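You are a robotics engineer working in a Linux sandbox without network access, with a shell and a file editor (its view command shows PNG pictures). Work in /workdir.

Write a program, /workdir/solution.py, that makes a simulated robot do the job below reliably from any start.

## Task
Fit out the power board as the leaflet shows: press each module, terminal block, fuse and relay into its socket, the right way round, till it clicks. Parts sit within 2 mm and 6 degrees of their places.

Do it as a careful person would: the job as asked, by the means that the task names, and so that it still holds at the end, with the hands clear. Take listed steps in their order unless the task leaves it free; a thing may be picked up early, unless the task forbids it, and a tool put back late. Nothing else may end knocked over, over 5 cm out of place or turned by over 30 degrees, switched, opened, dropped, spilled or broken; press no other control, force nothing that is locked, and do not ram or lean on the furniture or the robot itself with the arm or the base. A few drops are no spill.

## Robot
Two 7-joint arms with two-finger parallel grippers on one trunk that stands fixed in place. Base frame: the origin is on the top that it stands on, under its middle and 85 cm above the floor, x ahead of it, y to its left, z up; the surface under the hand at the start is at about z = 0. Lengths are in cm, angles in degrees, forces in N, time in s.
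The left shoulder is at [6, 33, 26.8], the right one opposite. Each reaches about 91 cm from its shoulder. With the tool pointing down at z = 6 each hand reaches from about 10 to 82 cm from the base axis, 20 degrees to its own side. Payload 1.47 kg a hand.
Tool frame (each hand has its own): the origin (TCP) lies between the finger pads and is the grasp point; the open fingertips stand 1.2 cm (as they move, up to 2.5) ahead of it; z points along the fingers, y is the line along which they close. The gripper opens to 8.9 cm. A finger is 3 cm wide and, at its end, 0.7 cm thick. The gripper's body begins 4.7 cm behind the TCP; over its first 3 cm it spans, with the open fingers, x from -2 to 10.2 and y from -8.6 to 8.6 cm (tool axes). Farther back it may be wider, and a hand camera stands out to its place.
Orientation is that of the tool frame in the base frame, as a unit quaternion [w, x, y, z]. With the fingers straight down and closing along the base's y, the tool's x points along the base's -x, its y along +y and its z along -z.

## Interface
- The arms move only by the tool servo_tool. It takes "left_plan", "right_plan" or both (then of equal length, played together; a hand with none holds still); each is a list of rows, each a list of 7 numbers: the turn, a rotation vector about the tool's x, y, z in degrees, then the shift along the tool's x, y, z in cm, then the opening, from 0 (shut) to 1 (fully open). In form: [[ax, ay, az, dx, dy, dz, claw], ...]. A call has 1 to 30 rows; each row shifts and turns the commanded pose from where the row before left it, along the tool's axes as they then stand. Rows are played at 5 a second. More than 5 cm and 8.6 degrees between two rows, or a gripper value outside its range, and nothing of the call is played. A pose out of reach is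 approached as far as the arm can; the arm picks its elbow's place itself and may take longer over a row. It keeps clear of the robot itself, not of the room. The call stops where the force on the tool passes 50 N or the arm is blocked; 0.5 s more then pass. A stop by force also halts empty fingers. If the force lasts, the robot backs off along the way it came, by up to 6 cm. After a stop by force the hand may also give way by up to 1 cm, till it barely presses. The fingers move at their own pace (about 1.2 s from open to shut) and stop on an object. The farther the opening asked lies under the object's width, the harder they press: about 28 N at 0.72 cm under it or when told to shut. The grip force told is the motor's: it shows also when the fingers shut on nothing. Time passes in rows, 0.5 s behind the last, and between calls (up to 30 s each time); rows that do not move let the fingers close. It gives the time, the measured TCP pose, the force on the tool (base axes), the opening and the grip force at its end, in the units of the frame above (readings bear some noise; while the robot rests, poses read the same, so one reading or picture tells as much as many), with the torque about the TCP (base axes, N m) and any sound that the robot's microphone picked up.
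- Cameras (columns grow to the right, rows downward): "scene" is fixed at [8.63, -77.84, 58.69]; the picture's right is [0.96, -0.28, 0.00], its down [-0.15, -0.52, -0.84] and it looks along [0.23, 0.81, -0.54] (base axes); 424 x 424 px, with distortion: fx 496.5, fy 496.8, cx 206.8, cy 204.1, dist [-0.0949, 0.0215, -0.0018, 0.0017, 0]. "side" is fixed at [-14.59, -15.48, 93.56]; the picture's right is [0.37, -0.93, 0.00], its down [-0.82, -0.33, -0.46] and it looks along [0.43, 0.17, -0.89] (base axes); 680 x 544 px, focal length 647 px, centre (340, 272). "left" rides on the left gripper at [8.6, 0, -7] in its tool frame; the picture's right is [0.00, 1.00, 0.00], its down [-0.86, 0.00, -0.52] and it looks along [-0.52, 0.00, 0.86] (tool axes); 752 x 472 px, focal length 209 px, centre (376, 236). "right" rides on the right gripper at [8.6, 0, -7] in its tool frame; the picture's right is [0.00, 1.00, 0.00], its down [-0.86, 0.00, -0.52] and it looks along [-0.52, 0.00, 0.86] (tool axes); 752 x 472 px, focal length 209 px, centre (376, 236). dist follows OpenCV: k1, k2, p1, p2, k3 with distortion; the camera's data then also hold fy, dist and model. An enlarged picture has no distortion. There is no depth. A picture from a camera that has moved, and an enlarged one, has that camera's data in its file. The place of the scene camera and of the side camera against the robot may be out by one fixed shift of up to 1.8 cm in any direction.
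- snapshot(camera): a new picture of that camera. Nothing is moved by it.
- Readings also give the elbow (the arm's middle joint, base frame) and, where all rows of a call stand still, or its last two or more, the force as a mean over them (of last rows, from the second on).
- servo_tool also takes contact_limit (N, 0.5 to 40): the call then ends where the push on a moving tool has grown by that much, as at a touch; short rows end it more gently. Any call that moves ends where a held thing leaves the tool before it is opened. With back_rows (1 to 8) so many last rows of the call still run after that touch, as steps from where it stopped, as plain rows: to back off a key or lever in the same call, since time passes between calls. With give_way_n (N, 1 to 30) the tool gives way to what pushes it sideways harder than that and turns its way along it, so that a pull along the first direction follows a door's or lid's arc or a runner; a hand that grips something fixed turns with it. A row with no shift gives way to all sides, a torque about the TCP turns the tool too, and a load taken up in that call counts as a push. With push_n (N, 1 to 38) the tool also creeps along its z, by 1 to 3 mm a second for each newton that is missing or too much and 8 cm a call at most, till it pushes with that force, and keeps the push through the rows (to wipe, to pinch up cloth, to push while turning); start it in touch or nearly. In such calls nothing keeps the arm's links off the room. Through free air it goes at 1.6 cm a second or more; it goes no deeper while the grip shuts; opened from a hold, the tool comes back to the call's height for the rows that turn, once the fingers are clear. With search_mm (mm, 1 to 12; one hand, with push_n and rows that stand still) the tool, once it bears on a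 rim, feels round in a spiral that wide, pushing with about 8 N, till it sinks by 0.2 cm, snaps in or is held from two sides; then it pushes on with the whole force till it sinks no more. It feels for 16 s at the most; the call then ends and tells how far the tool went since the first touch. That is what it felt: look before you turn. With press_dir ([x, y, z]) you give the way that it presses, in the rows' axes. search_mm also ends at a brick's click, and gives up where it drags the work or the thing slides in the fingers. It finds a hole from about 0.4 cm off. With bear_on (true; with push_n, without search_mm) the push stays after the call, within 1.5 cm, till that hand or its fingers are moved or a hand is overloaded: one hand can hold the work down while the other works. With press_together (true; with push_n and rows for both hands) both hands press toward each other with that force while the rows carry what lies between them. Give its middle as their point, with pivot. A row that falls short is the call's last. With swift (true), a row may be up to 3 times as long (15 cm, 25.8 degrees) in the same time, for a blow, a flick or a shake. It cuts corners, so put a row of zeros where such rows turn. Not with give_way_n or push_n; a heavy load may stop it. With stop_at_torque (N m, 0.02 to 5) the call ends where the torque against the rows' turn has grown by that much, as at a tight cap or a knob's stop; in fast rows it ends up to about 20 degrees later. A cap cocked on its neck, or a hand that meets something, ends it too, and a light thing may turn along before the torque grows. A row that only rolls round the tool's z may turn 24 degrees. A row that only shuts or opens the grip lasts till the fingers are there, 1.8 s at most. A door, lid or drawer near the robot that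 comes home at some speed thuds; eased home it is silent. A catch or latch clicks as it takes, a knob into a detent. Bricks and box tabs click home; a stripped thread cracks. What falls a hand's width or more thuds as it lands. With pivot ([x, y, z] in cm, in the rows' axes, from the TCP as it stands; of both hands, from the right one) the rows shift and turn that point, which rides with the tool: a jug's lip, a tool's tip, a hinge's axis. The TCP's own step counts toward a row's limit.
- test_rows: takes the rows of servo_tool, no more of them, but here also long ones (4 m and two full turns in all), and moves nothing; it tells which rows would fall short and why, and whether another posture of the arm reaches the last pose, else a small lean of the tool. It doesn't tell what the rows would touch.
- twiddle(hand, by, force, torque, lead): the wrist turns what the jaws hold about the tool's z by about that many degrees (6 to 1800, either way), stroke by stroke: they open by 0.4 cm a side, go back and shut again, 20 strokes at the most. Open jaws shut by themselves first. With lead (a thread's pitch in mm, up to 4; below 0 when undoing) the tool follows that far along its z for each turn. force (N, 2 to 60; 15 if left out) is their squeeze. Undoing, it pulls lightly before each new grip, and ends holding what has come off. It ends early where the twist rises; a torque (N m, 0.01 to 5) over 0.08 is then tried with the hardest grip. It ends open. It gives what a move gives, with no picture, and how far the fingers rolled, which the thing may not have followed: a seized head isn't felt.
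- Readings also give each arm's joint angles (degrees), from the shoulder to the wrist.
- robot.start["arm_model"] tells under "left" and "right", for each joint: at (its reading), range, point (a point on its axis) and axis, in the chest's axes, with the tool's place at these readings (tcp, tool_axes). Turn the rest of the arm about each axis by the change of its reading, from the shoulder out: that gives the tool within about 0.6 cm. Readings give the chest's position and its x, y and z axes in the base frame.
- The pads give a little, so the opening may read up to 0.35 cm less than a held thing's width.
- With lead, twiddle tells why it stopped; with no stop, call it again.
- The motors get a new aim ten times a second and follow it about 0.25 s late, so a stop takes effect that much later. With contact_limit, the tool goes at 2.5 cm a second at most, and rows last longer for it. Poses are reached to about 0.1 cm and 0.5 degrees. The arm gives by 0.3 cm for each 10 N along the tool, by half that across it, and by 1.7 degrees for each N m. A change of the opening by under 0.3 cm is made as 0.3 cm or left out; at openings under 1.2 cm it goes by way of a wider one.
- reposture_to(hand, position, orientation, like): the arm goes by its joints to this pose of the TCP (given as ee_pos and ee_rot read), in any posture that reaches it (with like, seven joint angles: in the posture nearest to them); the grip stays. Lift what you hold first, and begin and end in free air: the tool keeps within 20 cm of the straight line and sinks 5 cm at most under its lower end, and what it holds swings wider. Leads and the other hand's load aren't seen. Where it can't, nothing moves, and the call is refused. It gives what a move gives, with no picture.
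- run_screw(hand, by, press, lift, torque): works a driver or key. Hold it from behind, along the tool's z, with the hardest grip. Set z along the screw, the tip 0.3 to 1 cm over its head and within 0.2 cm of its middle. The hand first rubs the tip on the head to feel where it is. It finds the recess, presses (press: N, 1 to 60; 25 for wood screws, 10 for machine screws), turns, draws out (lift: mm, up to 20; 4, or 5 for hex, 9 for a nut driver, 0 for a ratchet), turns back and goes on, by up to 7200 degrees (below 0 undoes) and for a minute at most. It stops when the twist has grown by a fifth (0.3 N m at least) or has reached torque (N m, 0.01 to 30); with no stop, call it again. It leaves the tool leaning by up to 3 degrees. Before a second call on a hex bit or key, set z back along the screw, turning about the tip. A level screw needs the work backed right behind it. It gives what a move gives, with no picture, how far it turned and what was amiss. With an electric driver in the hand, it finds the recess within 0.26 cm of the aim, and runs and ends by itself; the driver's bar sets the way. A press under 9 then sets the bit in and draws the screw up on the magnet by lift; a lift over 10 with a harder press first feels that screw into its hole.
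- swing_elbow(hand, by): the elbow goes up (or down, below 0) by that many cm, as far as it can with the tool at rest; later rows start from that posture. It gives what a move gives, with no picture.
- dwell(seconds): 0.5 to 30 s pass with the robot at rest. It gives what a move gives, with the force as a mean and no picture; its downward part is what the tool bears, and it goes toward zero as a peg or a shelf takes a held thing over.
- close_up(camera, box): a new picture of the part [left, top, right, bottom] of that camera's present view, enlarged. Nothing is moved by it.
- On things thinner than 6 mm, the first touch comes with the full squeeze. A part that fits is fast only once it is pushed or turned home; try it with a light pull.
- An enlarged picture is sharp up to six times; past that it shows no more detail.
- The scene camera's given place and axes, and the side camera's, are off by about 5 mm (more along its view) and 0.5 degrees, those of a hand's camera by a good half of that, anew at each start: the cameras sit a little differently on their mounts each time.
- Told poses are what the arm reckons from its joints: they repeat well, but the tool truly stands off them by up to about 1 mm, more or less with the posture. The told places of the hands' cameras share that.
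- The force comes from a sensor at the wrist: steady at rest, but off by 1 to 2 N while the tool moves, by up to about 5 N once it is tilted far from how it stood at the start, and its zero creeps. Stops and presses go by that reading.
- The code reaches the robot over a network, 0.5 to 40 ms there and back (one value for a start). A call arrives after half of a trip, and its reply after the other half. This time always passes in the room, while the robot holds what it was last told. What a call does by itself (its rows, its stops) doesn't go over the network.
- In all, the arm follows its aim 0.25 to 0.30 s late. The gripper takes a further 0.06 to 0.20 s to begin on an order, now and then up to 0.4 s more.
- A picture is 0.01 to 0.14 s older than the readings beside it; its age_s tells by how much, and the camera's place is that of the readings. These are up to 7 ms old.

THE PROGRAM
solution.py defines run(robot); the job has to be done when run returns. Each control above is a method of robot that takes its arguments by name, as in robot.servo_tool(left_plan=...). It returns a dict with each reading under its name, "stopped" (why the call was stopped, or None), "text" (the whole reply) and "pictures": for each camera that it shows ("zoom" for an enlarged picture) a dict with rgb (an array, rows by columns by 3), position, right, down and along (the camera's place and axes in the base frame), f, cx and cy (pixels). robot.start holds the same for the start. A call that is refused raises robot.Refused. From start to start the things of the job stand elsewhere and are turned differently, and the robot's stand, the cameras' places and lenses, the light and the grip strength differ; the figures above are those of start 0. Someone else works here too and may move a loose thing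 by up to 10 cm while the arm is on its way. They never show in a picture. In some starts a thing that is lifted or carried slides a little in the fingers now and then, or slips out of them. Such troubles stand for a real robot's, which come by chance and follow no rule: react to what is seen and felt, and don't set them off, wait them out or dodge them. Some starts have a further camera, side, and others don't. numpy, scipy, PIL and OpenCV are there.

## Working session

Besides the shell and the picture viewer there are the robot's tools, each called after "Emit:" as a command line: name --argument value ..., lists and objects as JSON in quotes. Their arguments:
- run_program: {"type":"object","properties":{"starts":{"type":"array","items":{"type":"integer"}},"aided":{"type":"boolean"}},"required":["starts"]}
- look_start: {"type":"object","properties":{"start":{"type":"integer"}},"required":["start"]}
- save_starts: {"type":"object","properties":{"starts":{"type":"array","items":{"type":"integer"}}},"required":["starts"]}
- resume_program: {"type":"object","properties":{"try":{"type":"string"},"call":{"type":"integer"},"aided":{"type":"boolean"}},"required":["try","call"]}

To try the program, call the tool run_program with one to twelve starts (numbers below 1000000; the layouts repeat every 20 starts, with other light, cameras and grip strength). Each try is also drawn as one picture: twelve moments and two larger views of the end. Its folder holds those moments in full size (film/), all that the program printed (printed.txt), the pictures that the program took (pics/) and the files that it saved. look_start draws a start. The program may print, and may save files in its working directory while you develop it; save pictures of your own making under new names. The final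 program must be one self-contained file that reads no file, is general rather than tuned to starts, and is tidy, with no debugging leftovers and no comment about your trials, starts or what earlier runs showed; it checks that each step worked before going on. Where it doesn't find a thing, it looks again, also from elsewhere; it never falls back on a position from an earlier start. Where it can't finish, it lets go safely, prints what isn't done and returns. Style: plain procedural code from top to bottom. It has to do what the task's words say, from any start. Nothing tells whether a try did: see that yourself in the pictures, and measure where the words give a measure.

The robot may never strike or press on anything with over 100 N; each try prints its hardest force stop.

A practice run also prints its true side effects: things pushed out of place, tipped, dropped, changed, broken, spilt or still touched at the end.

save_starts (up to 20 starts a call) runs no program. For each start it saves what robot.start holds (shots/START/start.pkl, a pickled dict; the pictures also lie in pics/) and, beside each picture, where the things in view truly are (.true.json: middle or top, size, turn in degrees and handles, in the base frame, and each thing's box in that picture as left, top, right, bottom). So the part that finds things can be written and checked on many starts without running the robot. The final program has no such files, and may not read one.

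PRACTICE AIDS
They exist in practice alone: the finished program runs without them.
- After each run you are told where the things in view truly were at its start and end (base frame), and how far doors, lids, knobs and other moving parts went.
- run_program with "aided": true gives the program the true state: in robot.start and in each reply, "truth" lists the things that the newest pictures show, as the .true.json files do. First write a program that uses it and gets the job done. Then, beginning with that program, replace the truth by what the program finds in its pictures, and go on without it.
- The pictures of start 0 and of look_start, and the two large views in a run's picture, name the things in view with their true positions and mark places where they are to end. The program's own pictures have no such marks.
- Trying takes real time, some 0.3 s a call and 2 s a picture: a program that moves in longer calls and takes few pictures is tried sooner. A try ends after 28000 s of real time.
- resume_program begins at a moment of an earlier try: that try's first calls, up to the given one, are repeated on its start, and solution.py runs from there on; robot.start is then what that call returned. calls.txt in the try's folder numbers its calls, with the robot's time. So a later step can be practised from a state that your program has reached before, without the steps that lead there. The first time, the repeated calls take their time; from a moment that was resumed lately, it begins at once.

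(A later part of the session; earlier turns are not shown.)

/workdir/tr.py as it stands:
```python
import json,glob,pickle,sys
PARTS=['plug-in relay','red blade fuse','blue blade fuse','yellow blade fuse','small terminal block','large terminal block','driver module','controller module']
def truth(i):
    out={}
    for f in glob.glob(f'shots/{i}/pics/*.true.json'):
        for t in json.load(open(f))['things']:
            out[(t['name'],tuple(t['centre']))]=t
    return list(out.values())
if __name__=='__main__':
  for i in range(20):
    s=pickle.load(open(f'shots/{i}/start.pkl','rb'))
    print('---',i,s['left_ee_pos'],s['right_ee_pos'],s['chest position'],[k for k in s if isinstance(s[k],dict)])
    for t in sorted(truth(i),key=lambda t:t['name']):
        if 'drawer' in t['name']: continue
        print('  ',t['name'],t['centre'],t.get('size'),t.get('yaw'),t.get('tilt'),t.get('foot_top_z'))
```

View /tmp/m.png

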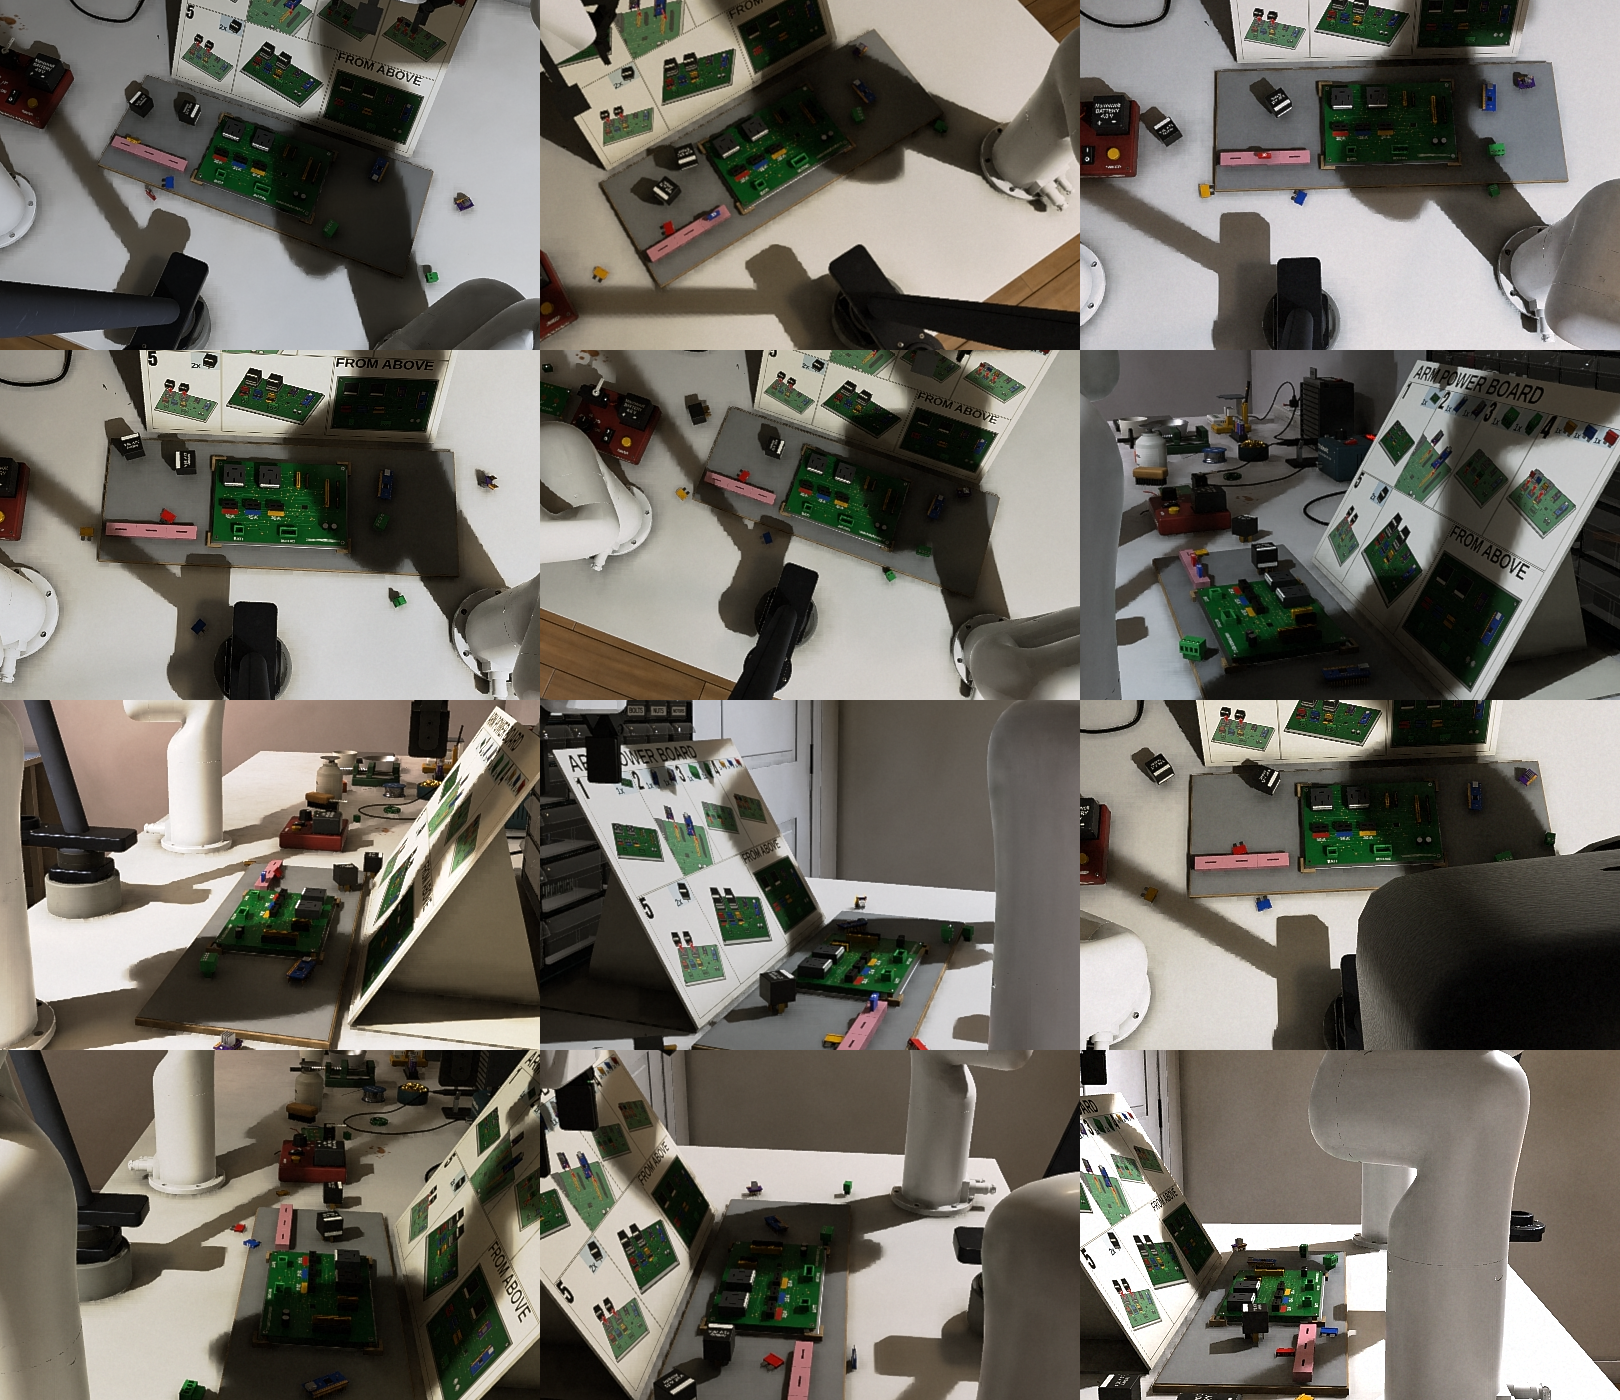

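Emit:
look_start --start 3

```text
t: 0.0
left_ee_pos: [35.02, 17.4, 34.83]
left_ee_rot: [0.0, 0.001, 1.0, 0.0]
left_wrist_force: [0.0, 0.0, 0.0]
left_ft_torque: [0.0, 0.0, 0.0]
left_opening: 8.89
left_gripper_force: 0.0
left_joint angles: [64.8, -33.1, -26.2, 123.7, -14.0, 86.8, -137.0]
left_elbow: [3.01, 44.9, 53.9]
right_ee_pos: [43.25, -16.53, 27.69]
right_ee_rot: [0.0, 0.0, 1.0, 0.0]
right_wrist_force: [0.0, 0.0, 0.0]
right_ft_torque: [0.0, 0.0, 0.0]
right_opening: 8.89
right_gripper_force: 0.0
right_joint angles: [66.4, -17.5, -37.7, 122.8, -11.2, 71.5, -146.4]
right_elbow: [7.0, -38.8, 56.01]
chest position: [-0.0, -0.02, 26.8]
chest axes: [[1.0, -0.0002, 0.0], [0.0002, 1.0, 0.0], [0.0, 0.0, 1.0]]
pictures: runs/002_start3/pics/000_scene.png, runs/002_start3/pics/000_right.png, runs/002_start3/pics/000_left.png, runs/002_start3/pics/000_side.png
```

```bash
cd /workdir; mkdir -p dev; cat > dev/base.py <<'E'
import numpy as np, cv2, pickle, time
from scipy.spatial.transform import Rotation as Rot
DOWN=np.array([[-1.,0,0],[0,1,0],[0,0,-1]])
def Rz(a): return Rot.from_euler('z',a,degrees=True).as_matrix()
def Ry(a): return Rot.from_euler('y',a,degrees=True).as_matrix()
def Rx(a): return Rot.from_euler('x',a,degrees=True).as_matrix()
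def qmat(q): return Rot.from_quat([q[1],q[2],q[3],q[0]]).as_matrix()
S={}
def init(robot):
    S['r']=robot; S['last']=robot.start; S['grip']={h:robot.start[h+'_opening']/8.89 for h in('left','right')}
def pose(h):
    r=S['last']; return np.array(r[h+'_ee_pos']),qmat(r[h+'_ee_rot'])
def rows_to(p0,R0,p1,R1,g,step=4.0,ang=8.0):
    rv=Rot.from_matrix(R0.T@R1).as_rotvec(degrees=True)
    n=int(max(1,np.ceil(np.linalg.norm(p1-p0)/step),np.ceil(np.linalg.norm(rv)/ang)))
    rows=[];R=R0
    for i in range(n):
        rows.append(list(rv/n)+list(R.T@(p1-p0)/n)+[min(1,g)])
        R=R@Rot.from_rotvec(rv/n,degrees=True).as_matrix()
    return rows
def go(h,p,R,g=None,step=4.0,**kw):
    if g is not None: S['grip'][h]=g
    p0,R0=pose(h)
    rows=rows_to(p0,R0,np.array(p,float),R,S['grip'][h],step)
    for i in range(0,len(rows),30):
        S['last']=S['r'].servo_tool(**{h+'_plan':[[float(x) for x in r] for r in rows[i:i+30]]},**kw)
    return S['last']
def cam_pose(c,look,dist,R):
    # tool position so that the camera looks at `look` from dist
    along=R@np.array([-0.5165,0,0.8563])
    return np.array(look)-along*dist-R@np.array([8.6,0,-7])
E
cat > dev/e1.py <<'E'
def run(robot):
    init(robot)
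    t=time.time()
    r=go('right',[33,-8,30],DOWN@Ry(-20))
    print(time.time()-t,r['text'],list(r['pictures']) if 'pictures' in r else None)
    r=robot.snapshot(camera='right'); print(r['text'],r['pictures'].keys())
    r=robot.close_up(camera='right',box=[200,50,500,300]); print(r['text'],r['pictures']['zoom']['rgb'].shape,{k:v for k,v in r['pictures']['zoom'].items() if k!='rgb'})
    r=robot.close_up(camera='right',box=[300,100,400,200]); print(r['text'],r['pictures']['zoom']['rgb'].shape,{k:v for k,v in r['pictures']['zoom'].items() if k!='rgb'})
    r=robot.close_up(camera='right',box=[300,100,500,150]); print(r['text'],r['pictures']['zoom']['rgb'].shape,{k:v for k,v in r['pictures']['zoom'].items() if k!='rgb'})
    r=robot.close_up(camera='right',box=[0,0,752,472]); print(r['text'],r['pictures']['zoom']['rgb'].shape,{k:v for k,v in r['pictures']['zoom'].items() if k!='rgb'})
    r=robot.close_up(camera='side',box=[270,20,580,280]); print(r['text'],r['pictures']['zoom']['rgb'].shape,{k:v for k,v in r['pictures']['zoom'].items() if k!='rgb'})
    r=go('right',[33,-3,14],DOWN)
    print(time.time()-t,r['text'])
    r=robot.snapshot(camera='right')
    r=robot.close_up(camera='right',box=[250,0,500,250])
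E
cat dev/base.py dev/e1.py > solution.py
```

```text
(no output)
```

Emit:
run_program --starts '[0]' --aided true

```text
start 0: the program ran to its end; ended at 3 s after 10 calls; force stops 0; side effects: none; picture: runs/003_start0/film.png
truly, at the start (base frame, cm): plug-in relay middle [30.0, 19.3, 2.7], turned 167.0 degrees; plug-in relay middle [31.4, 11.4, 2.7], turned 0.0 degrees; red blade fuse middle [17.0, 11.9, 0.9], turned -111.0 degrees; blue blade fuse middle [19.7, 10.1, 1.1], turned 24.0 degrees; yellow blade fuse middle [24.4, 18.0, 1.6], turned -95.0 degrees; small terminal block middle [19.9, -31.7, 1.0], turned -151.0 degrees; large terminal block middle [21.3, -15.8, 1.9], turned 164.0 degrees; driver module middle [33.2, -33.7, 1.0], turned -137.0 degrees; controller module middle [33.5, -19.8, 1.6], turned 83.0 degrees; relays drawer middle [66.9, 20.8, 30.7], slid to 0.0 (shut 0.0, open 11.8); boards drawer middle [66.8, 17.9, 35.0], slid to 0.0 (shut 0.0, open 11.8); fifth-lowest-row far-left drawer middle [66.9, 20.8, 26.2], slid to 0.0 (shut 0.0, open 11.8); terminals drawer middle [66.9, 14.9, 30.7], slid to 0.0 (shut 0.0, open 11.8); micro servo middle [65.8, 20.8, 21.1], turned -98.0 degrees; fifth-lowest-row second-from-left drawer middle [66.9, 14.9, 26.2], slid to 0.0 (shut 0.0, open 11.8); fourth-lowest-row far-left drawer middle [66.9, 20.8, 21.7], slid to 0.0 (shut 0.0, open 11.8)
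truly, at the end (base frame, cm): plug-in relay middle [30.0, 19.3, 2.7], turned 167.0 degrees; plug-in relay middle [31.4, 11.4, 2.7], turned 0.0 degrees; red blade fuse middle [17.0, 11.9, 0.9], turned -111.0 degrees; blue blade fuse middle [19.7, 10.1, 1.1], turned 24.0 degrees; yellow blade fuse middle [24.4, 18.0, 1.6], turned -95.0 degrees; small terminal block middle [19.9, -31.7, 1.0], turned -151.0 degrees; large terminal block middle [21.3, -15.8, 1.9], turned 164.0 degrees; driver module middle [33.2, -33.7, 1.0], turned -137.0 degrees; controller module middle [33.5, -19.8, 1.6], turned 83.0 degrees; power board middle [27.8, -3.0, 2.1], turned -90.0 degrees; grey project board middle [27.8, -3.0, 1.0], turned -90.0 degrees; power board leaflet middle [47.8, -3.0, 13.3], turned -90.0 degrees; relays drawer middle [66.9, 20.8, 30.7], slid to 0.0 (shut 0.0, open 11.8); boards drawer middle [66.8, 17.9, 35.0], slid to 0.0 (shut 0.0, open 11.8); fifth-lowest-row far-left drawer middle [66.9, 20.8, 26.2], slid to 0.0 (shut 0.0, open 11.8); terminals drawer middle [66.9, 14.9, 30.7], slid to 0.0 (shut 0.0, open 11.8)
truly, parts that move: relays drawer slides from 0 (shut) to 118 (open) mm: 0 at the start, 0 to 0 on the way, 0 at the end; boards drawer slides from 0 (shut) to 118 (open) mm: 0 at the start, 0 to 0 on the way, 0 at the end; fifth-lowest-row far-left drawer slides from 0 (shut) to 118 (open) mm: 0 at the start, 0 to 0 on the way, 0 at the end; terminals drawer slides from 0 (shut) to 118 (open) mm: 0 at the start, 0 to 0 on the way, 0 at the end; fifth-lowest-row second-from-left drawer slides from 0 (shut) to 118 (open) mm: 0 at the start, 0 to 0 on the way, 0 at the end; fourth-lowest-row far-left drawer slides from 0 (shut) to 118 (open) mm: 0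 at the start, 0 to 0 on the way, 0 at the end
.0, 62.2, -119.8]
right_elbow: [-0.11, -42.61, 54.3]
right joints allow a turn about the tool's z of: [350.0, -90.0]
chest position: [0.02, 0.01, 26.8]
chest axes: [[1.0, 0.0, 0.0], [0.0, 1.0, 0.0], [0.0, 0.0, 1.0]] []
taken dict_keys(['right'])
1.89 times; it has an f, cx and cy of its own (472, 752, 3) {'position': array([22.51, -8.14, 33.73]), 'right': array([1.2e-03, 1.0e+00, 8.0e-04]), 'down': array([ 0.6292, -0.0013,  0.7772]), 'along': array([ 7.772e-01, -4.000e-04, -6.292e-01]), 'f': 394.7, 'cx': 425.1, 'cy': 351.2, 'age_s': 0.044}
4.72 times; it has an f, cx and cy of its own (472, 752, 3) {'position': array([22.51, -8.14, 33.73]), 'right': array([0.001, 1.   , 0.001]), 'down': array([ 0.6292, -0.0014,  0.7772]), 'along': array([ 7.772e-01, -1.000e-04, -6.292e-01]), 'f': 986.7, 'cx': 498.7, 'cy': 641.9, 'age_s': 0.04}
3.76 times; it has an f, cx and cy of its own (472, 752, 3) {'position': array([22.51, -8.14, 33.74]), 'right': array([9.0e-04, 1.0e+00, 1.3e-03]), 'down': array([ 0.6293, -0.0016,  0.7771]), 'along': array([ 7.771e-01,  2.000e-04, -6.293e-01]), 'f': 786.0, 'cx': 285.8, 'cy': 653.4, 'age_s': 0.047}
1.00 times; it has an f, cx and cy of its own (472, 752, 3) {'position': array([22.51, -8.14, 33.74]), 'right': array([8.0e-04, 1.0e+00, 1.5e-03]), 'down': array([ 0.6294, -0.0016,  0.777 ]), 'along': array([ 7.770e-01,  3.000e-04, -6.294e-01]), 'f': 209.0, 'cx': 376.0, 'cy': 236.0, 'age_s': 0.043}
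2.09 times; it has an f, cx and cy of its own (544, 680, 3) {'position': array([-14.59, -15.48,  93.56]), 'right': array([ 0.3675, -0.93  ,  0.    ]), 'down': array([-0.8249, -0.326 , -0.4618]), 'along': array([ 0.4295,  0.1697, -0.887 ]), 'f': 1353.2, 'cx': 162.2, 'cy': 527.3, 'age_s': 0.095}
8.049736738204956 t: 3.0
left_ee_pos: [41.53, 20.42, 31.6]
left_ee_rot: [0.0, 0.0, 1.0, 0.0]
left_wrist_force: [-0.1, 0.2, 0.0]
left_ft_torque: [-0.04, -0.02, 0.0]
left_opening: 8.89
left_gripper_force: 0.0
left_joint angles: [71.4, -28.3, -41.2, 121.7, -18.4, 80.8, -143.2]
left_elbow: [5.99, 44.01, 54.51]
right_ee_pos: [33.01, -3.05, 13.89]
right_ee_rot: [-0.001, 0.001, 1.0, -0.003]
right_wrist_force: [0.0, 0.0, 0.3]
right_ft_torque: [0.02, 0.01, 0.0]
right_opening: 8.89
right_gripper_force: 0.1
right_joint angles: [59.6, -5.2, -11.5, 138.3, -1.6, 47.1, -130.6]
right_elbow: [8.19, -31.4, 56.39]
right joints allow a turn about the tool's z of: [300.0, -40.0]
chest position: [0.02, 0.01, 26.8]
chest axes: [[1.0, 0.0, 0.0], [0.0, 1.0, 0.0], [0.0, 0.0, 1.0]]
```

```bash
cd /workdir; ls -R runs/003_start0 | head -50; cat runs/003_start0/calls.txt; head -30 runs/003_start0/printed.txt
```

```text
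runs/003_start0:
calls.txt
film
film.png
pics
printed.txt
solution.py

runs/003_start0/film:
00_0s.png
01_0s.png
02_0s.png
03_0s.png
04_0s.png
05_0s.png
06_3s.png
07_3s.png
08_3s.png
09_3s.png
10_3s.png
11_3s.png

runs/003_start0/pics:
000_left.json
000_left.png
000_right.json
000_right.png
000_scene.json
000_scene.png
000_side.json
000_side.png
002_right.json
002_right.png
003_zoom.json
003_zoom.png
004_zoom.json
004_zoom.png
005_zoom.json
005_zoom.png
006_zoom.json
006_zoom.png
007_zoom.json
007_zoom.png
009_right.json
009_right.png
010_zoom.json
010_zoom.png
1 1.2 s servo_tool
2 1.2 s snapshot
3 1.2 s close_up
4 1.3 s close_up
5 1.3 s close_up
6 1.4 s close_up
7 1.4 s close_up
8 3.0 s servo_tool
9 3.0 s snapshot
10 3.0 s close_up
1.2951586246490479 t: 1.2
left_ee_pos: [41.52, 20.42, 31.6]
left_ee_rot: [0.0, 0.0, 1.0, 0.0]
left_wrist_force: [0.0, 0.0, 0.0]
left_ft_torque: [-0.01, 0.0, 0.0]
left_opening: 8.89
left_gripper_force: 0.0
left_joint angles: [71.4, -28.3, -41.2, 121.7, -18.4, 80.8, -143.2]
left_elbow: [5.99, 44.01, 54.51]
right_ee_pos: [32.99, -7.96, 30.04]
right_ee_rot: [0.174, 0.0, 0.985, 0.001]
right_wrist_force: [0.1, -0.3, 0.3]
right_ft_torque: [0.04, 0.04, 0.01]
right_opening: 8.89
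right_gripper_force: 0.0
right_joint angles: [55.8, -32.5, -3.6, 139.1, -20.0, 62.2, -119.8]
right_elbow: [-0.11, -42.61, 54.3]
right joints allow a turn about the tool's z of: [350.0, -90.0]
chest position: [0.02, 0.01, 26.8]
chest axes: [[1.0, 0.0, 0.0], [0.0, 1.0, 0.0], [0.0, 0.0, 1.0]] []
taken dict_keys(['right'])
1.89 times; it has an f, cx and cy of its own (472, 752, 3) {'position': array([22.51, -8.14, 33.73]), 'right': array([1.2e-03, 1.0e+00, 8.0e-04]), 'down': array([ 0.6292, -0.0013,  0.7772]), 'along': array([ 7.772e-01, -4.000e-04, -6.292e-01]), 'f': 394.7, 'cx': 425.1, 'cy': 351.2, 'age_s': 0.044}
4.72 times; it has an f, cx and cy of its own (472, 752, 3) {'position': array([22.51, -8.14, 33.73]), 'right': array([0.001, 1.   , 0.001]), 'down': array([ 0.6292, -0.0014,  0.7772]), 'along': array([ 7.772e-01, -1.000e-04, -6.292e-01]), 'f': 986.7, 'cx': 498.7, 'cy': 641.9, 'age_s': 0.04}
3.76 times; it has an f, cx and cy of its own (472, 752, 3) {'position': array([22.51, -8.14, 33.74]), 'right': array([9.0e-04, 1.0e+00, 1.3e-03]), 'down': array([ 0.6293, -0.0016,  0.7771]), 'along': array([ 7.771e-01,  2.000e-04, -6.293e-01]), 'f': 786.0, 'cx': 285.8, 'cy': 653.4, 'age_s': 0.047}
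1.00 times; it has an f, cx and cy of its own (472, 752, 3) {'position': array([22.51, -8.14, 33.74]), 'right': array([8.0e-04, 1.0e+00, 1.5e-03]), 'down': array([ 0.6294, -0.0016,  0.777 ]), 'along': array([ 7.770e-01,  3.000e-04, -6.294e-01]), 'f': 209.0, 'cx': 376.0, 'cy': 236.0, 'age_s': 0.043}
2.09 times; it has an f, cx and cy of its own (544, 680, 3) {'position': array([-14.59, -15.48,  93.56]), 'right': array([ 0.3675, -0.93  ,  0.    ]), 'down': array([-0.8249, -0.326 , -0.4618]), 'along': array([ 0.4295,  0.1697, -0.887 ]), 'f': 1353.2, 'cx': 162.2, 'cy': 527.3, 'age_s': 0.095}
8.049736738204956 t: 3.0
left_ee_pos: [41.53, 20.42, 31.6]
left_ee_rot: [0.0, 0.0, 1.0, 0.0]
left_wrist_force: [-0.1, 0.2, 0.0]
```

View /workdir/runs/003_start0/pics/007_zoom.png

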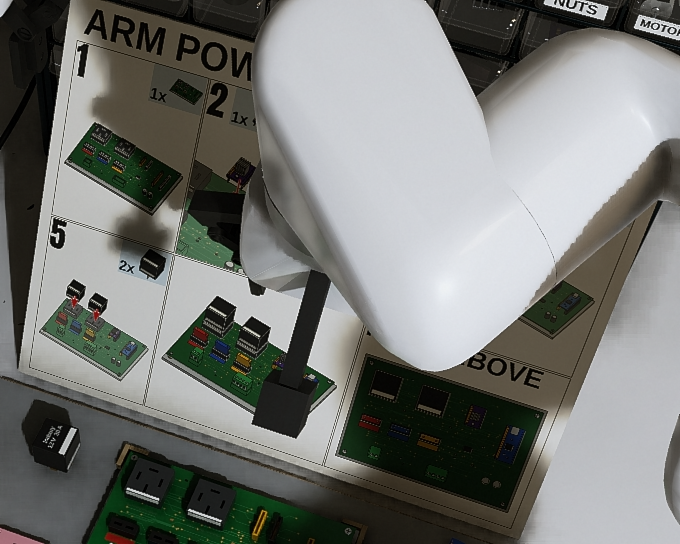

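View /workdir/runs/003_start0/pics/010_zoom.png

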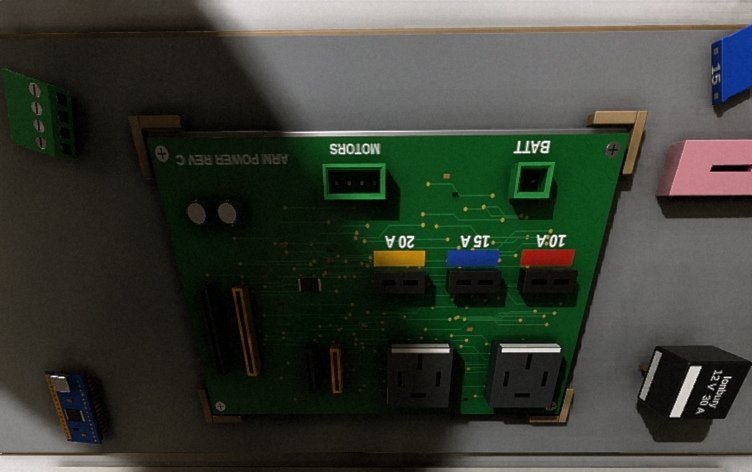

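View /workdir/runs/003_start0/pics/002_right.png

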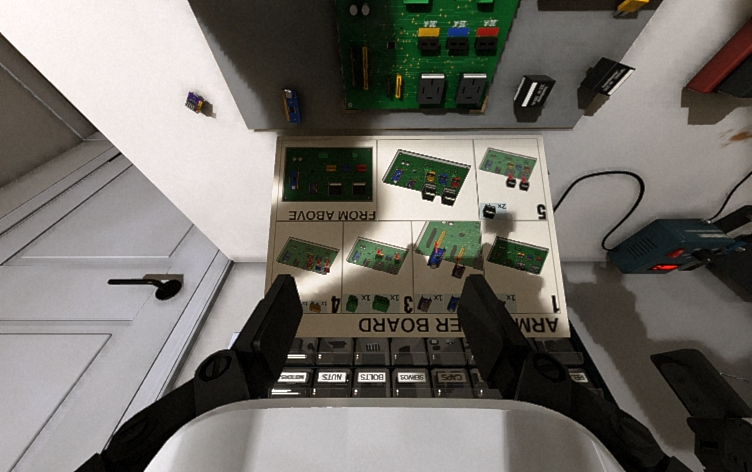

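View /workdir/runs/003_start0/film.png

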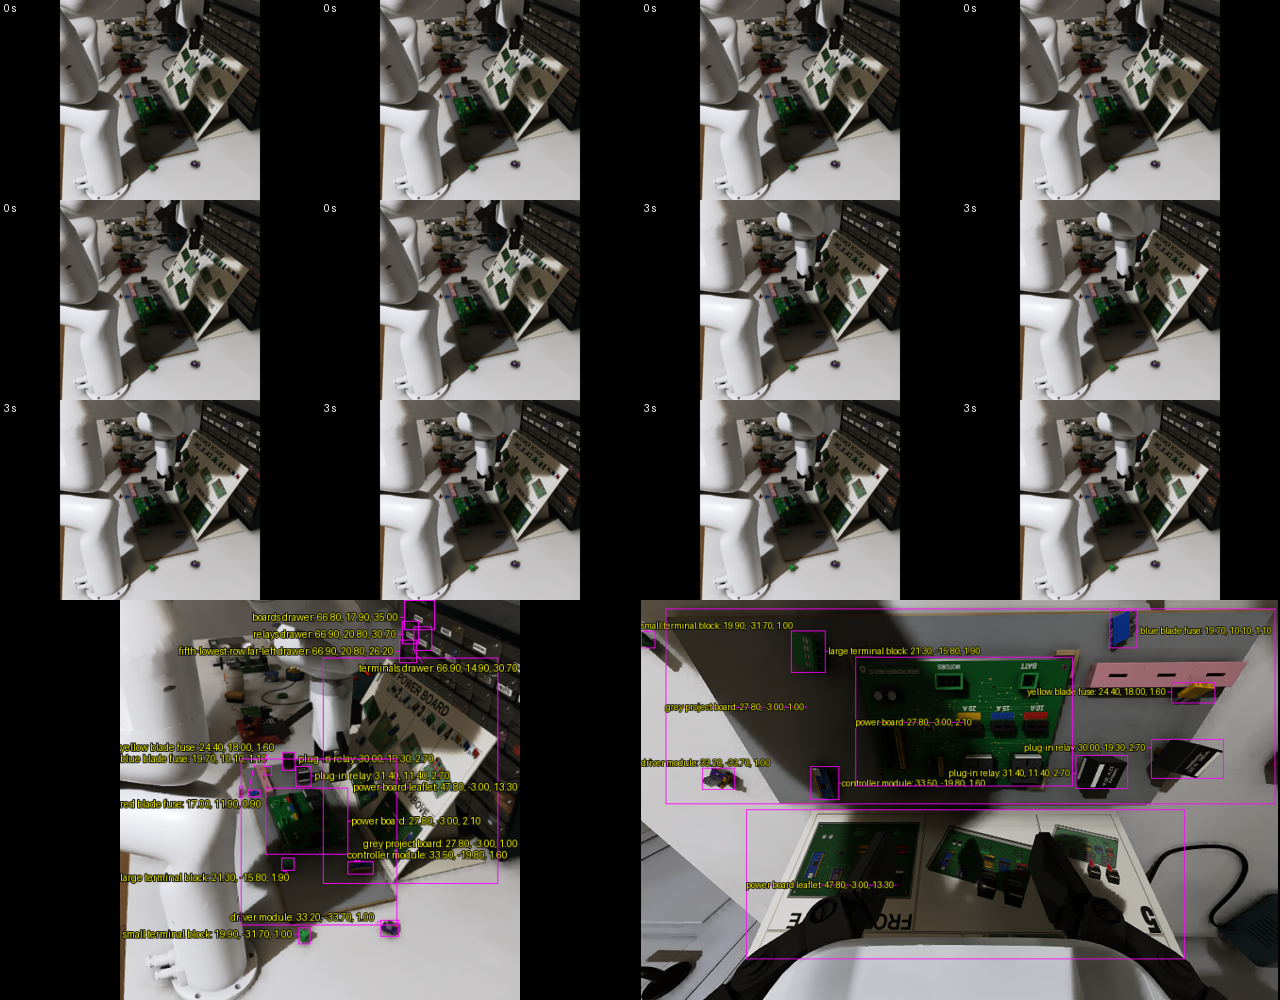

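```bash
cd /workdir; cat >> dev/base.py <<'E'
CAMP=np.array([8.6,0,-7.]); CAMR=np.array([[0,1,0],[-0.8563,0,-0.5165],[-0.5165,0,0.8563]])
def campose(h):
    p,R=pose(h); return p+R@CAMP, CAMR@R.T
def zoom_at(h,X,half=None,z=6.0):
    c,M=campose(h); q=M@(np.array(X,float)-c); u=376+209*q[0]/q[2]; v=236+209*q[1]/q[2]
    if half: z=min(6,max(1,236/(209*half/q[2])))
    w,hh=376/z,236/z
    u=np.clip(u,w,752-w); v=np.clip(v,hh,472-hh)
    r=S['r'].close_up(camera=h,box=[float(u-w),float(v-hh),float(u+w),float(v+hh)]); return r['pictures']['zoom']
E
cat > dev/e2.py <<'E'
def run(robot):
    init(robot)
    # leaflet plane approx: bottom x=38.3,z=0 ; top x=57.3,z=26.5
    def L(y,s): return np.array([38.3+19*s,y,26.5*s])
    R=DOWN@Ry(-5)
    go('left',[35,35,32],DOWN)
    for y,s in [(10,0.7),(2,0.7),(-8,0.7),(-18,0.7),(12,0.25),(0,0.25),(-15,0.25)]:
        X=L(y,s)
        p=X+np.array([-7,0,20])
        go('right',p,R)
        zoom_at('right',X,half=7.5)
    go('right',[30,-3,25],DOWN)
    for yaw in (0,90,180,-80):
        R=Rz(-yaw)@DOWN
        for X in ([32,1,2.5],[27,0,2.5],[23,-1,2.5],[31,-8,2.5]):
            p=cam_pose('right',X,16,R)
            p+= -R[:,0]*3
            go('right',p,R)
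            zoom_at('right',X,half=3.2)
        go('right',[27,-3,20],R)
        if yaw==180: go('right',[27,-3,20],Rz(-90)@DOWN); go('right',[27,-3,20],DOWN)
        if yaw==90: break
E
cat dev/base.py dev/e2.py > solution.py
```

```text
(no output)
```

Emit:
run_program --starts '[2]' --aided true

```text
start 2: the program ran to its end; ended at 30 s after 34 calls; force stops 0; side effects: none; picture: runs/004_start2/film.png
truly, at the start (base frame, cm): plug-in relay middle [27.1, 18.6, 1.8], turned 125.0 degrees; plug-in relay middle [30.7, 2.7, 2.7], turned -57.0 degrees; red blade fuse middle [23.0, 4.8, 2.2], turned -90.0 degrees; blue blade fuse middle [17.5, 0.2, 0.2], turned 154.0 degrees; yellow blade fuse middle [18.8, 13.1, 0.2], turned -171.0 degrees; small terminal block middle [17.3, -27.1, 1.0], turned 107.0 degrees; large terminal block middle [23.0, -27.8, 1.9], turned -85.0 degrees; driver module middle [33.4, -33.4, 1.9], turned -175.0 degrees; controller module middle [31.2, -27.8, 1.6], turned -96.0 degrees; fifth-lowest-row far-right drawer middle [66.4, -30.9, 26.2], slid to 0.4 (shut 0.0, open 11.8); motors drawer middle [66.8, -30.9, 30.7], slid to 0.0 (shut 0.0, open 11.8); terminals drawer middle [66.9, 4.9, 30.7], slid to 0.0 (shut 0.0, open 11.8); boards drawer middle [66.8, 7.9, 35.0], slid to 0.0 (shut 0.0, open 11.8); proto drawer middle [66.8, -27.9, 35.0], slid to 0.0 (shut 0.0, open 11.8); relays drawer middle [66.9, 10.8, 30.7], slid to 0.0 (shut 0.0, open 11.8); nuts drawer middle [66.8, -24.9, 30.7], slid to 0.0 (shut 0.0, open 11.8)
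truly, at the end (base frame, cm): plug-in relay middle [27.1, 18.6, 1.8], turned 125.0 degrees; plug-in relay middle [30.7, 2.7, 2.7], turned -57.0 degrees; red blade fuse middle [23.0, 4.8, 2.2], turned -90.0 degrees; blue blade fuse middle [17.5, 0.2, 0.2], turned 154.0 degrees; yellow blade fuse middle [18.8, 13.1, 0.2], turned -171.0 degrees; small terminal block middle [17.3, -27.1, 1.0], turned 107.0 degrees; large terminal block middle [23.0, -27.8, 1.9], turned -85.0 degrees; driver module middle [33.4, -33.4, 1.9], turned -175.0 degrees; controller module middle [31.2, -27.8, 1.6], turned -96.0 degrees; power board middle [27.8, -13.0, 2.1], turned -90.0 degrees; grey project board middle [27.8, -13.0, 1.0], turned -90.0 degrees; power board leaflet middle [47.9, -12.1, 13.3], turned -90.0 degrees; servo horn middle [29.9, 32.8, 7.1], turned to -0.0 degrees (shut -92.0, open 92.0); battery pack middle [29.1, 26.2, 4.6], turned -90.0 degrees; servo angle dial middle [24.1, 33.8, 3.9], turned to -0.0 degrees (shut -90.0, open 90.0); servo tester switch middle [23.7, 29.4, 3.2], turned to -12.0 degrees (shut -12.0, open 12.0)
truly, parts that move: fifth-lowest-row far-right drawer slides from 0 (shut) to 118 (open) mm: 4 at the start, 4 to 4 on the way, 4 at the end; motors drawer slides from 0 (shut) to 118 (open) mm: 0 at the start, 0 to 0 on the way, 0 at the end; terminals drawer slides from 0 (shut) to 118 (open) mm: 0 at the start, 0 to 0 on the way, 0 at the end; boards drawer slides from 0 (shut) to 118 (open) mm: 0 at the start, 0 to 0 on the way, 0 at the end; proto drawer slides from 0 (shut) to 118 (open) mm: 0 at the start, 0 to 0 on the way, 0 at the end; relays drawer slides from 0 (shut) to 118 (open) mm: 0 at the start, 0 to 0 on the way, 0 at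 the end; nuts drawer slides from 0 (shut) to 118 (open) mm: 0 at the start, 0 to 0 on the way, 0 at the end; servo horn turns from -92 (shut) to 92 (open) degrees: -0 at the start, -0 to -0 on the way, -0 at the end
```

```bash
cd /workdir; cat > dev/mont.py <<'E'
import sys,cv2,numpy as np
def mont(files,cols,out='/tmp/m.png',scale=1.0,rot=False,gamma=1.0):
    ims=[cv2.imread(f) if isinstance(f,str) else f for f in files]
    ims=[cv2.resize(i,None,fx=scale,fy=scale,interpolation=cv2.INTER_AREA) for i in ims]
    if rot: ims=[i[::-1,::-1] for i in ims]
    H=max(i.shape[0] for i in ims);W=max(i.shape[1] for i in ims)
    rows=(len(ims)+cols-1)//cols
    M=np.zeros((rows*H,cols*W,3),np.uint8)
    for k,i in enumerate(ims): M[k//cols*H:k//cols*H+i.shape[0],k%cols*W:k%cols*W+i.shape[1]]=i
    if gamma!=1: M=(255*(M/255.)**gamma).astype(np.uint8)
    cv2.imwrite(out,M)
if __name__=='__main__':
    import argparse
    a=argparse.ArgumentParser();a.add_argument('f',nargs='+');a.add_argument('-c',type=int,default=2);a.add_argument('-s',type=float,default=1);a.add_argument('-r',action='store_true');a.add_argument('-g',type=float,default=1);a.add_argument('-o',default='/tmp/m.png')
    a=a.parse_args(); mont(a.f,a.c,a.o,a.s,a.r,a.g)
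E
ls runs/004_start2/pics/*zoom.png; python3 dev/mont.py $(ls runs/004_start2/pics/*zoom.png | head -7 | tail -6) -r -g 0.7
```

```text
runs/004_start2/pics/004_zoom.png
runs/004_start2/pics/006_zoom.png
runs/004_start2/pics/008_zoom.png
runs/004_start2/pics/010_zoom.png
runs/004_start2/pics/013_zoom.png
runs/004_start2/pics/015_zoom.png
runs/004_start2/pics/017_zoom.png
runs/004_start2/pics/021_zoom.png
runs/004_start2/pics/023_zoom.png
runs/004_start2/pics/025_zoom.png
runs/004_start2/pics/027_zoom.png
runs/004_start2/pics/031_zoom.png
runs/004_start2/pics/033_zoom.png
runs/004_start2/pics/035_zoom.png
runs/004_start2/pics/037_zoom.png
```

View /tmp/m.png

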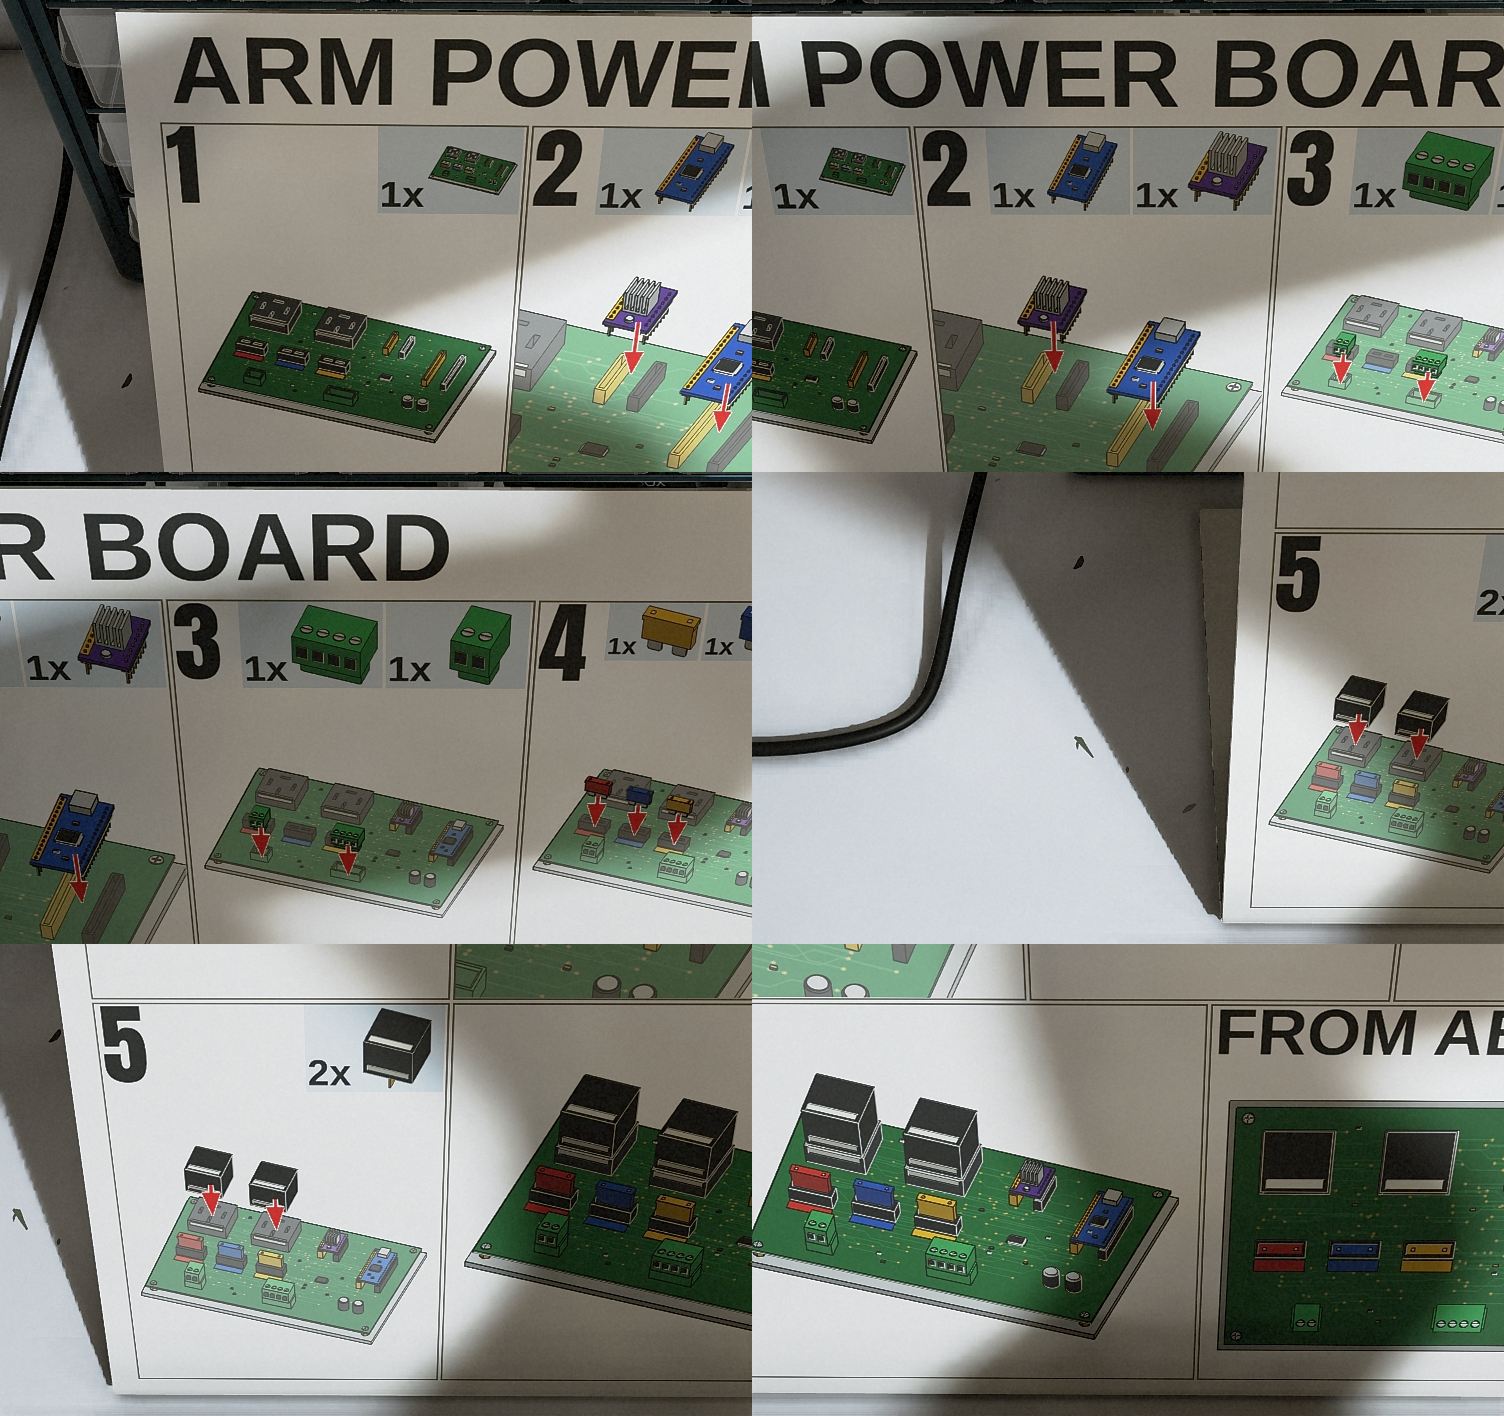

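```bash
cd /workdir
python3 -c "
import pickle,numpy as np
from scipy.spatial.transform import Rotation as Rot
np.set_printoptions(precision=3,suppress=True,linewidth=200)
for i in range(20):
    s=pickle.load(open(f'shots/{i}/start.pkl','rb'))
    o=[]
    for h in ('left','right'):
        q=s[h+'_ee_rot'];R=Rot.from_quat([*q[1:],q[0]]).as_matrix();p=s['pictures'][h]
        o+=[R.T@(p['position']-s[h+'_ee_pos']),R.T@p['right'],R.T@p['along'],p['f'],p.get('dist')]
    print(i,*o, s['pictures']['scene']['position'],s['pictures']['side']['position'])
"
```

```text
0 [ 8.67  0.09 -6.99] [-0.003  1.     0.001] [-0.516 -0.003  0.856] 209.0 None [ 8.63  -0.127 -7.06 ] [-0.001  1.     0.001] [-0.517 -0.001  0.856] 209.0 None [  8.63 -77.84  58.69] [-14.59 -15.48  93.56]
1 [ 8.62   0.093 -7.03 ] [ 0.001  1.    -0.   ] [-0.516  0.001  0.857] 209.0 None [ 8.67  -0.147 -7.04 ] [ 0.002  1.    -0.001] [-0.516  0.001  0.856] 209.0 None [62.66 41.1  67.93] [-3.51 17.72 90.31]
2 [ 8.51  -0.014 -6.99 ] [-0.001  1.     0.002] [-0.517 -0.002  0.856] 209.0 None [ 8.716  0.026 -7.108] [-0.     1.     0.001] [-0.515 -0.001  0.857] 209.0 None [15.49 58.83 62.46] [-5.62 -4.18 94.49]
3 [ 8.52   0.053 -7.01 ] [ 0.001  1.    -0.   ] [-0.517  0.001  0.856] 209.0 None [ 8.77  0.02 -7.09] [-0.  1.  0.] [-0.518  0.     0.855] 209.0 None [32.65 65.83 57.26] [-5.06 -0.22 96.72]
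4 [ 8.63  0.1  -7.  ] [0.    1.    0.002] [-0.515 -0.002  0.857] 209.0 None [ 8.62 -0.15 -7.1 ] [-0.001  1.     0.002] [-0.515 -0.002  0.857] 209.0 None [ 40.21 -45.35  74.03] [-5.09 -0.45 94.2 ]
5 [ 8.58  -0.111 -6.98 ] [ 0.001  1.    -0.001] [-0.519  0.002  0.855] 209.0 None [ 8.66  0.16 -7.11] [-0.     1.    -0.002] [-0.52   0.001  0.854] 209.0 None [-8.96  0.52 76.71] [  7.42 -70.49  34.72]
6 [ 8.62 -0.08 -7.  ] [-0.003  1.    -0.001] [-0.518 -0.001  0.855] 209.0 None [ 8.62  0.15 -7.06] [-0.002  1.    -0.   ] [-0.518 -0.001  0.855] 209.0 None [-9.66 -0.69 76.21] [ 41.3  -82.69  34.56]
7 [ 8.66  0.03 -7.03] [-0.003  1.     0.   ] [-0.517 -0.001  0.856] 209.0 None [ 8.536 -0.096 -7.087] [-0.002  1.     0.001] [-0.518 -0.001  0.855] 209.0 None [-5.26 -5.59 98.76] [ 8.4  78.98 30.25]
8 [ 8.58  0.05 -7.01] [ 0.     1.    -0.001] [-0.516  0.001  0.857] 209.0 None [ 8.77 -0.07 -7.04] [ 0.     1.    -0.001] [-0.517  0.001  0.856] 209.0 None [ 16.19 -67.15  60.23] [-12.14   5.67  91.87]
9 [ 8.67   0.107 -7.   ] [-0.001  1.    -0.   ] [-0.518 -0.     0.856] 209.0 None [ 8.59 -0.15 -7.05] [-0.001  1.    -0.001] [-0.518  0.001  0.855] 209.0 None [-9.33  1.24 76.5 ] [ 27.5  -72.5   44.84]
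10 [ 8.7  -0.04 -7.01] [-0.  1.  0.] [-0.517 -0.     0.856] 209.0 None [ 8.45   0.062 -7.07 ] [-0.001  1.     0.   ] [-0.518 -0.001  0.855] 209.0 None [-23.95  34.62  72.91] [18.87 68.59 45.81]
11 [ 8.68  0.06 -7.01] [-0.001  1.    -0.   ] [-0.519 -0.001  0.855] 209.0 None [ 8.53  -0.107 -7.07 ] [0. 1. 0.] [-0.519  0.     0.855] 209.0 None [-8.72  0.99 76.94] [14.81 88.49 29.9 ]
12 [ 8.59   0.116 -7.03 ] [-0.  1. -0.] [-0.517  0.     0.856] 209.0 None [ 8.71  -0.184 -7.13 ] [ 0.  1. -0.] [-0.517  0.     0.856] 209.0 None [ 53.4  -63.32  59.  ] [ -1.64   9.57 100.21]
13 [ 8.676  0.076 -7.018] [-0.  1.  0.] [-0.516 -0.     0.857] 209.0 None [ 8.54  -0.097 -7.07 ] [0.001 1.    0.001] [-0.517 -0.001  0.856] 209.0 None [28.98 51.99 70.62] [-2.82 -0.28 94.79]
14 [ 8.546 -0.07  -7.007] [-0.  1.  0.] [-0.516 -0.001  0.857] 209.0 None [ 8.731  0.115 -7.07 ] [0.001 1.    0.001] [-0.517  0.     0.856] 209.0 None [-11.21  39.29  85.5 ] [39.87 79.87 45.88]
15 [ 8.7  -0.04 -7.01] [-0.001  1.     0.   ] [-0.517 -0.001  0.856] 209.0 None [ 8.49   0.041 -7.05 ] [-0.001  1.     0.   ] [-0.517 -0.001  0.856] 209.0 None [ 27.28 -76.22  34.69] [-3.82 16.02 93.73]
16 [ 8.52  0.   -7.  ] [ 0.     1.    -0.001] [-0.517  0.     0.856] 209.0 None [ 8.77  0.01 -7.09] [ 0.     1.    -0.001] [-0.517  0.001  0.856] 209.0 None [ 62.36 -57.58  59.39] [-1.67  1.62 95.44]
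17 [ 8.58  0.06 -6.99] [0.001 1.    0.   ] [-0.517  0.     0.856] 209.0 None [ 8.758 -0.077 -7.055] [0.001 1.    0.   ] [-0.518  0.     0.855] 209.0 None [31.09 53.12 60.17] [-0.17 -9.7  93.05]
18 [ 8.63 -0.1  -7.  ] [ 0.  1. -0.] [-0.518  0.001  0.856] 209.0 None [ 8.556  0.173 -7.077] [ 0.001  1.    -0.   ] [-0.518  0.001  0.856] 209.0 None [27.51 73.24 37.32] [-17.79  26.18  87.1 ]
19 [ 8.59 -0.07 -7.  ] [-0.002  1.     0.001] [-0.518 -0.002  0.855] 209.0 None [ 8.721  0.104 -7.07 ] [0.001 1.    0.   ] [-0.519 -0.     0.855] 209.0 None [ 47.12 -74.36  58.38] [-9.24  8.21 96.33]
```

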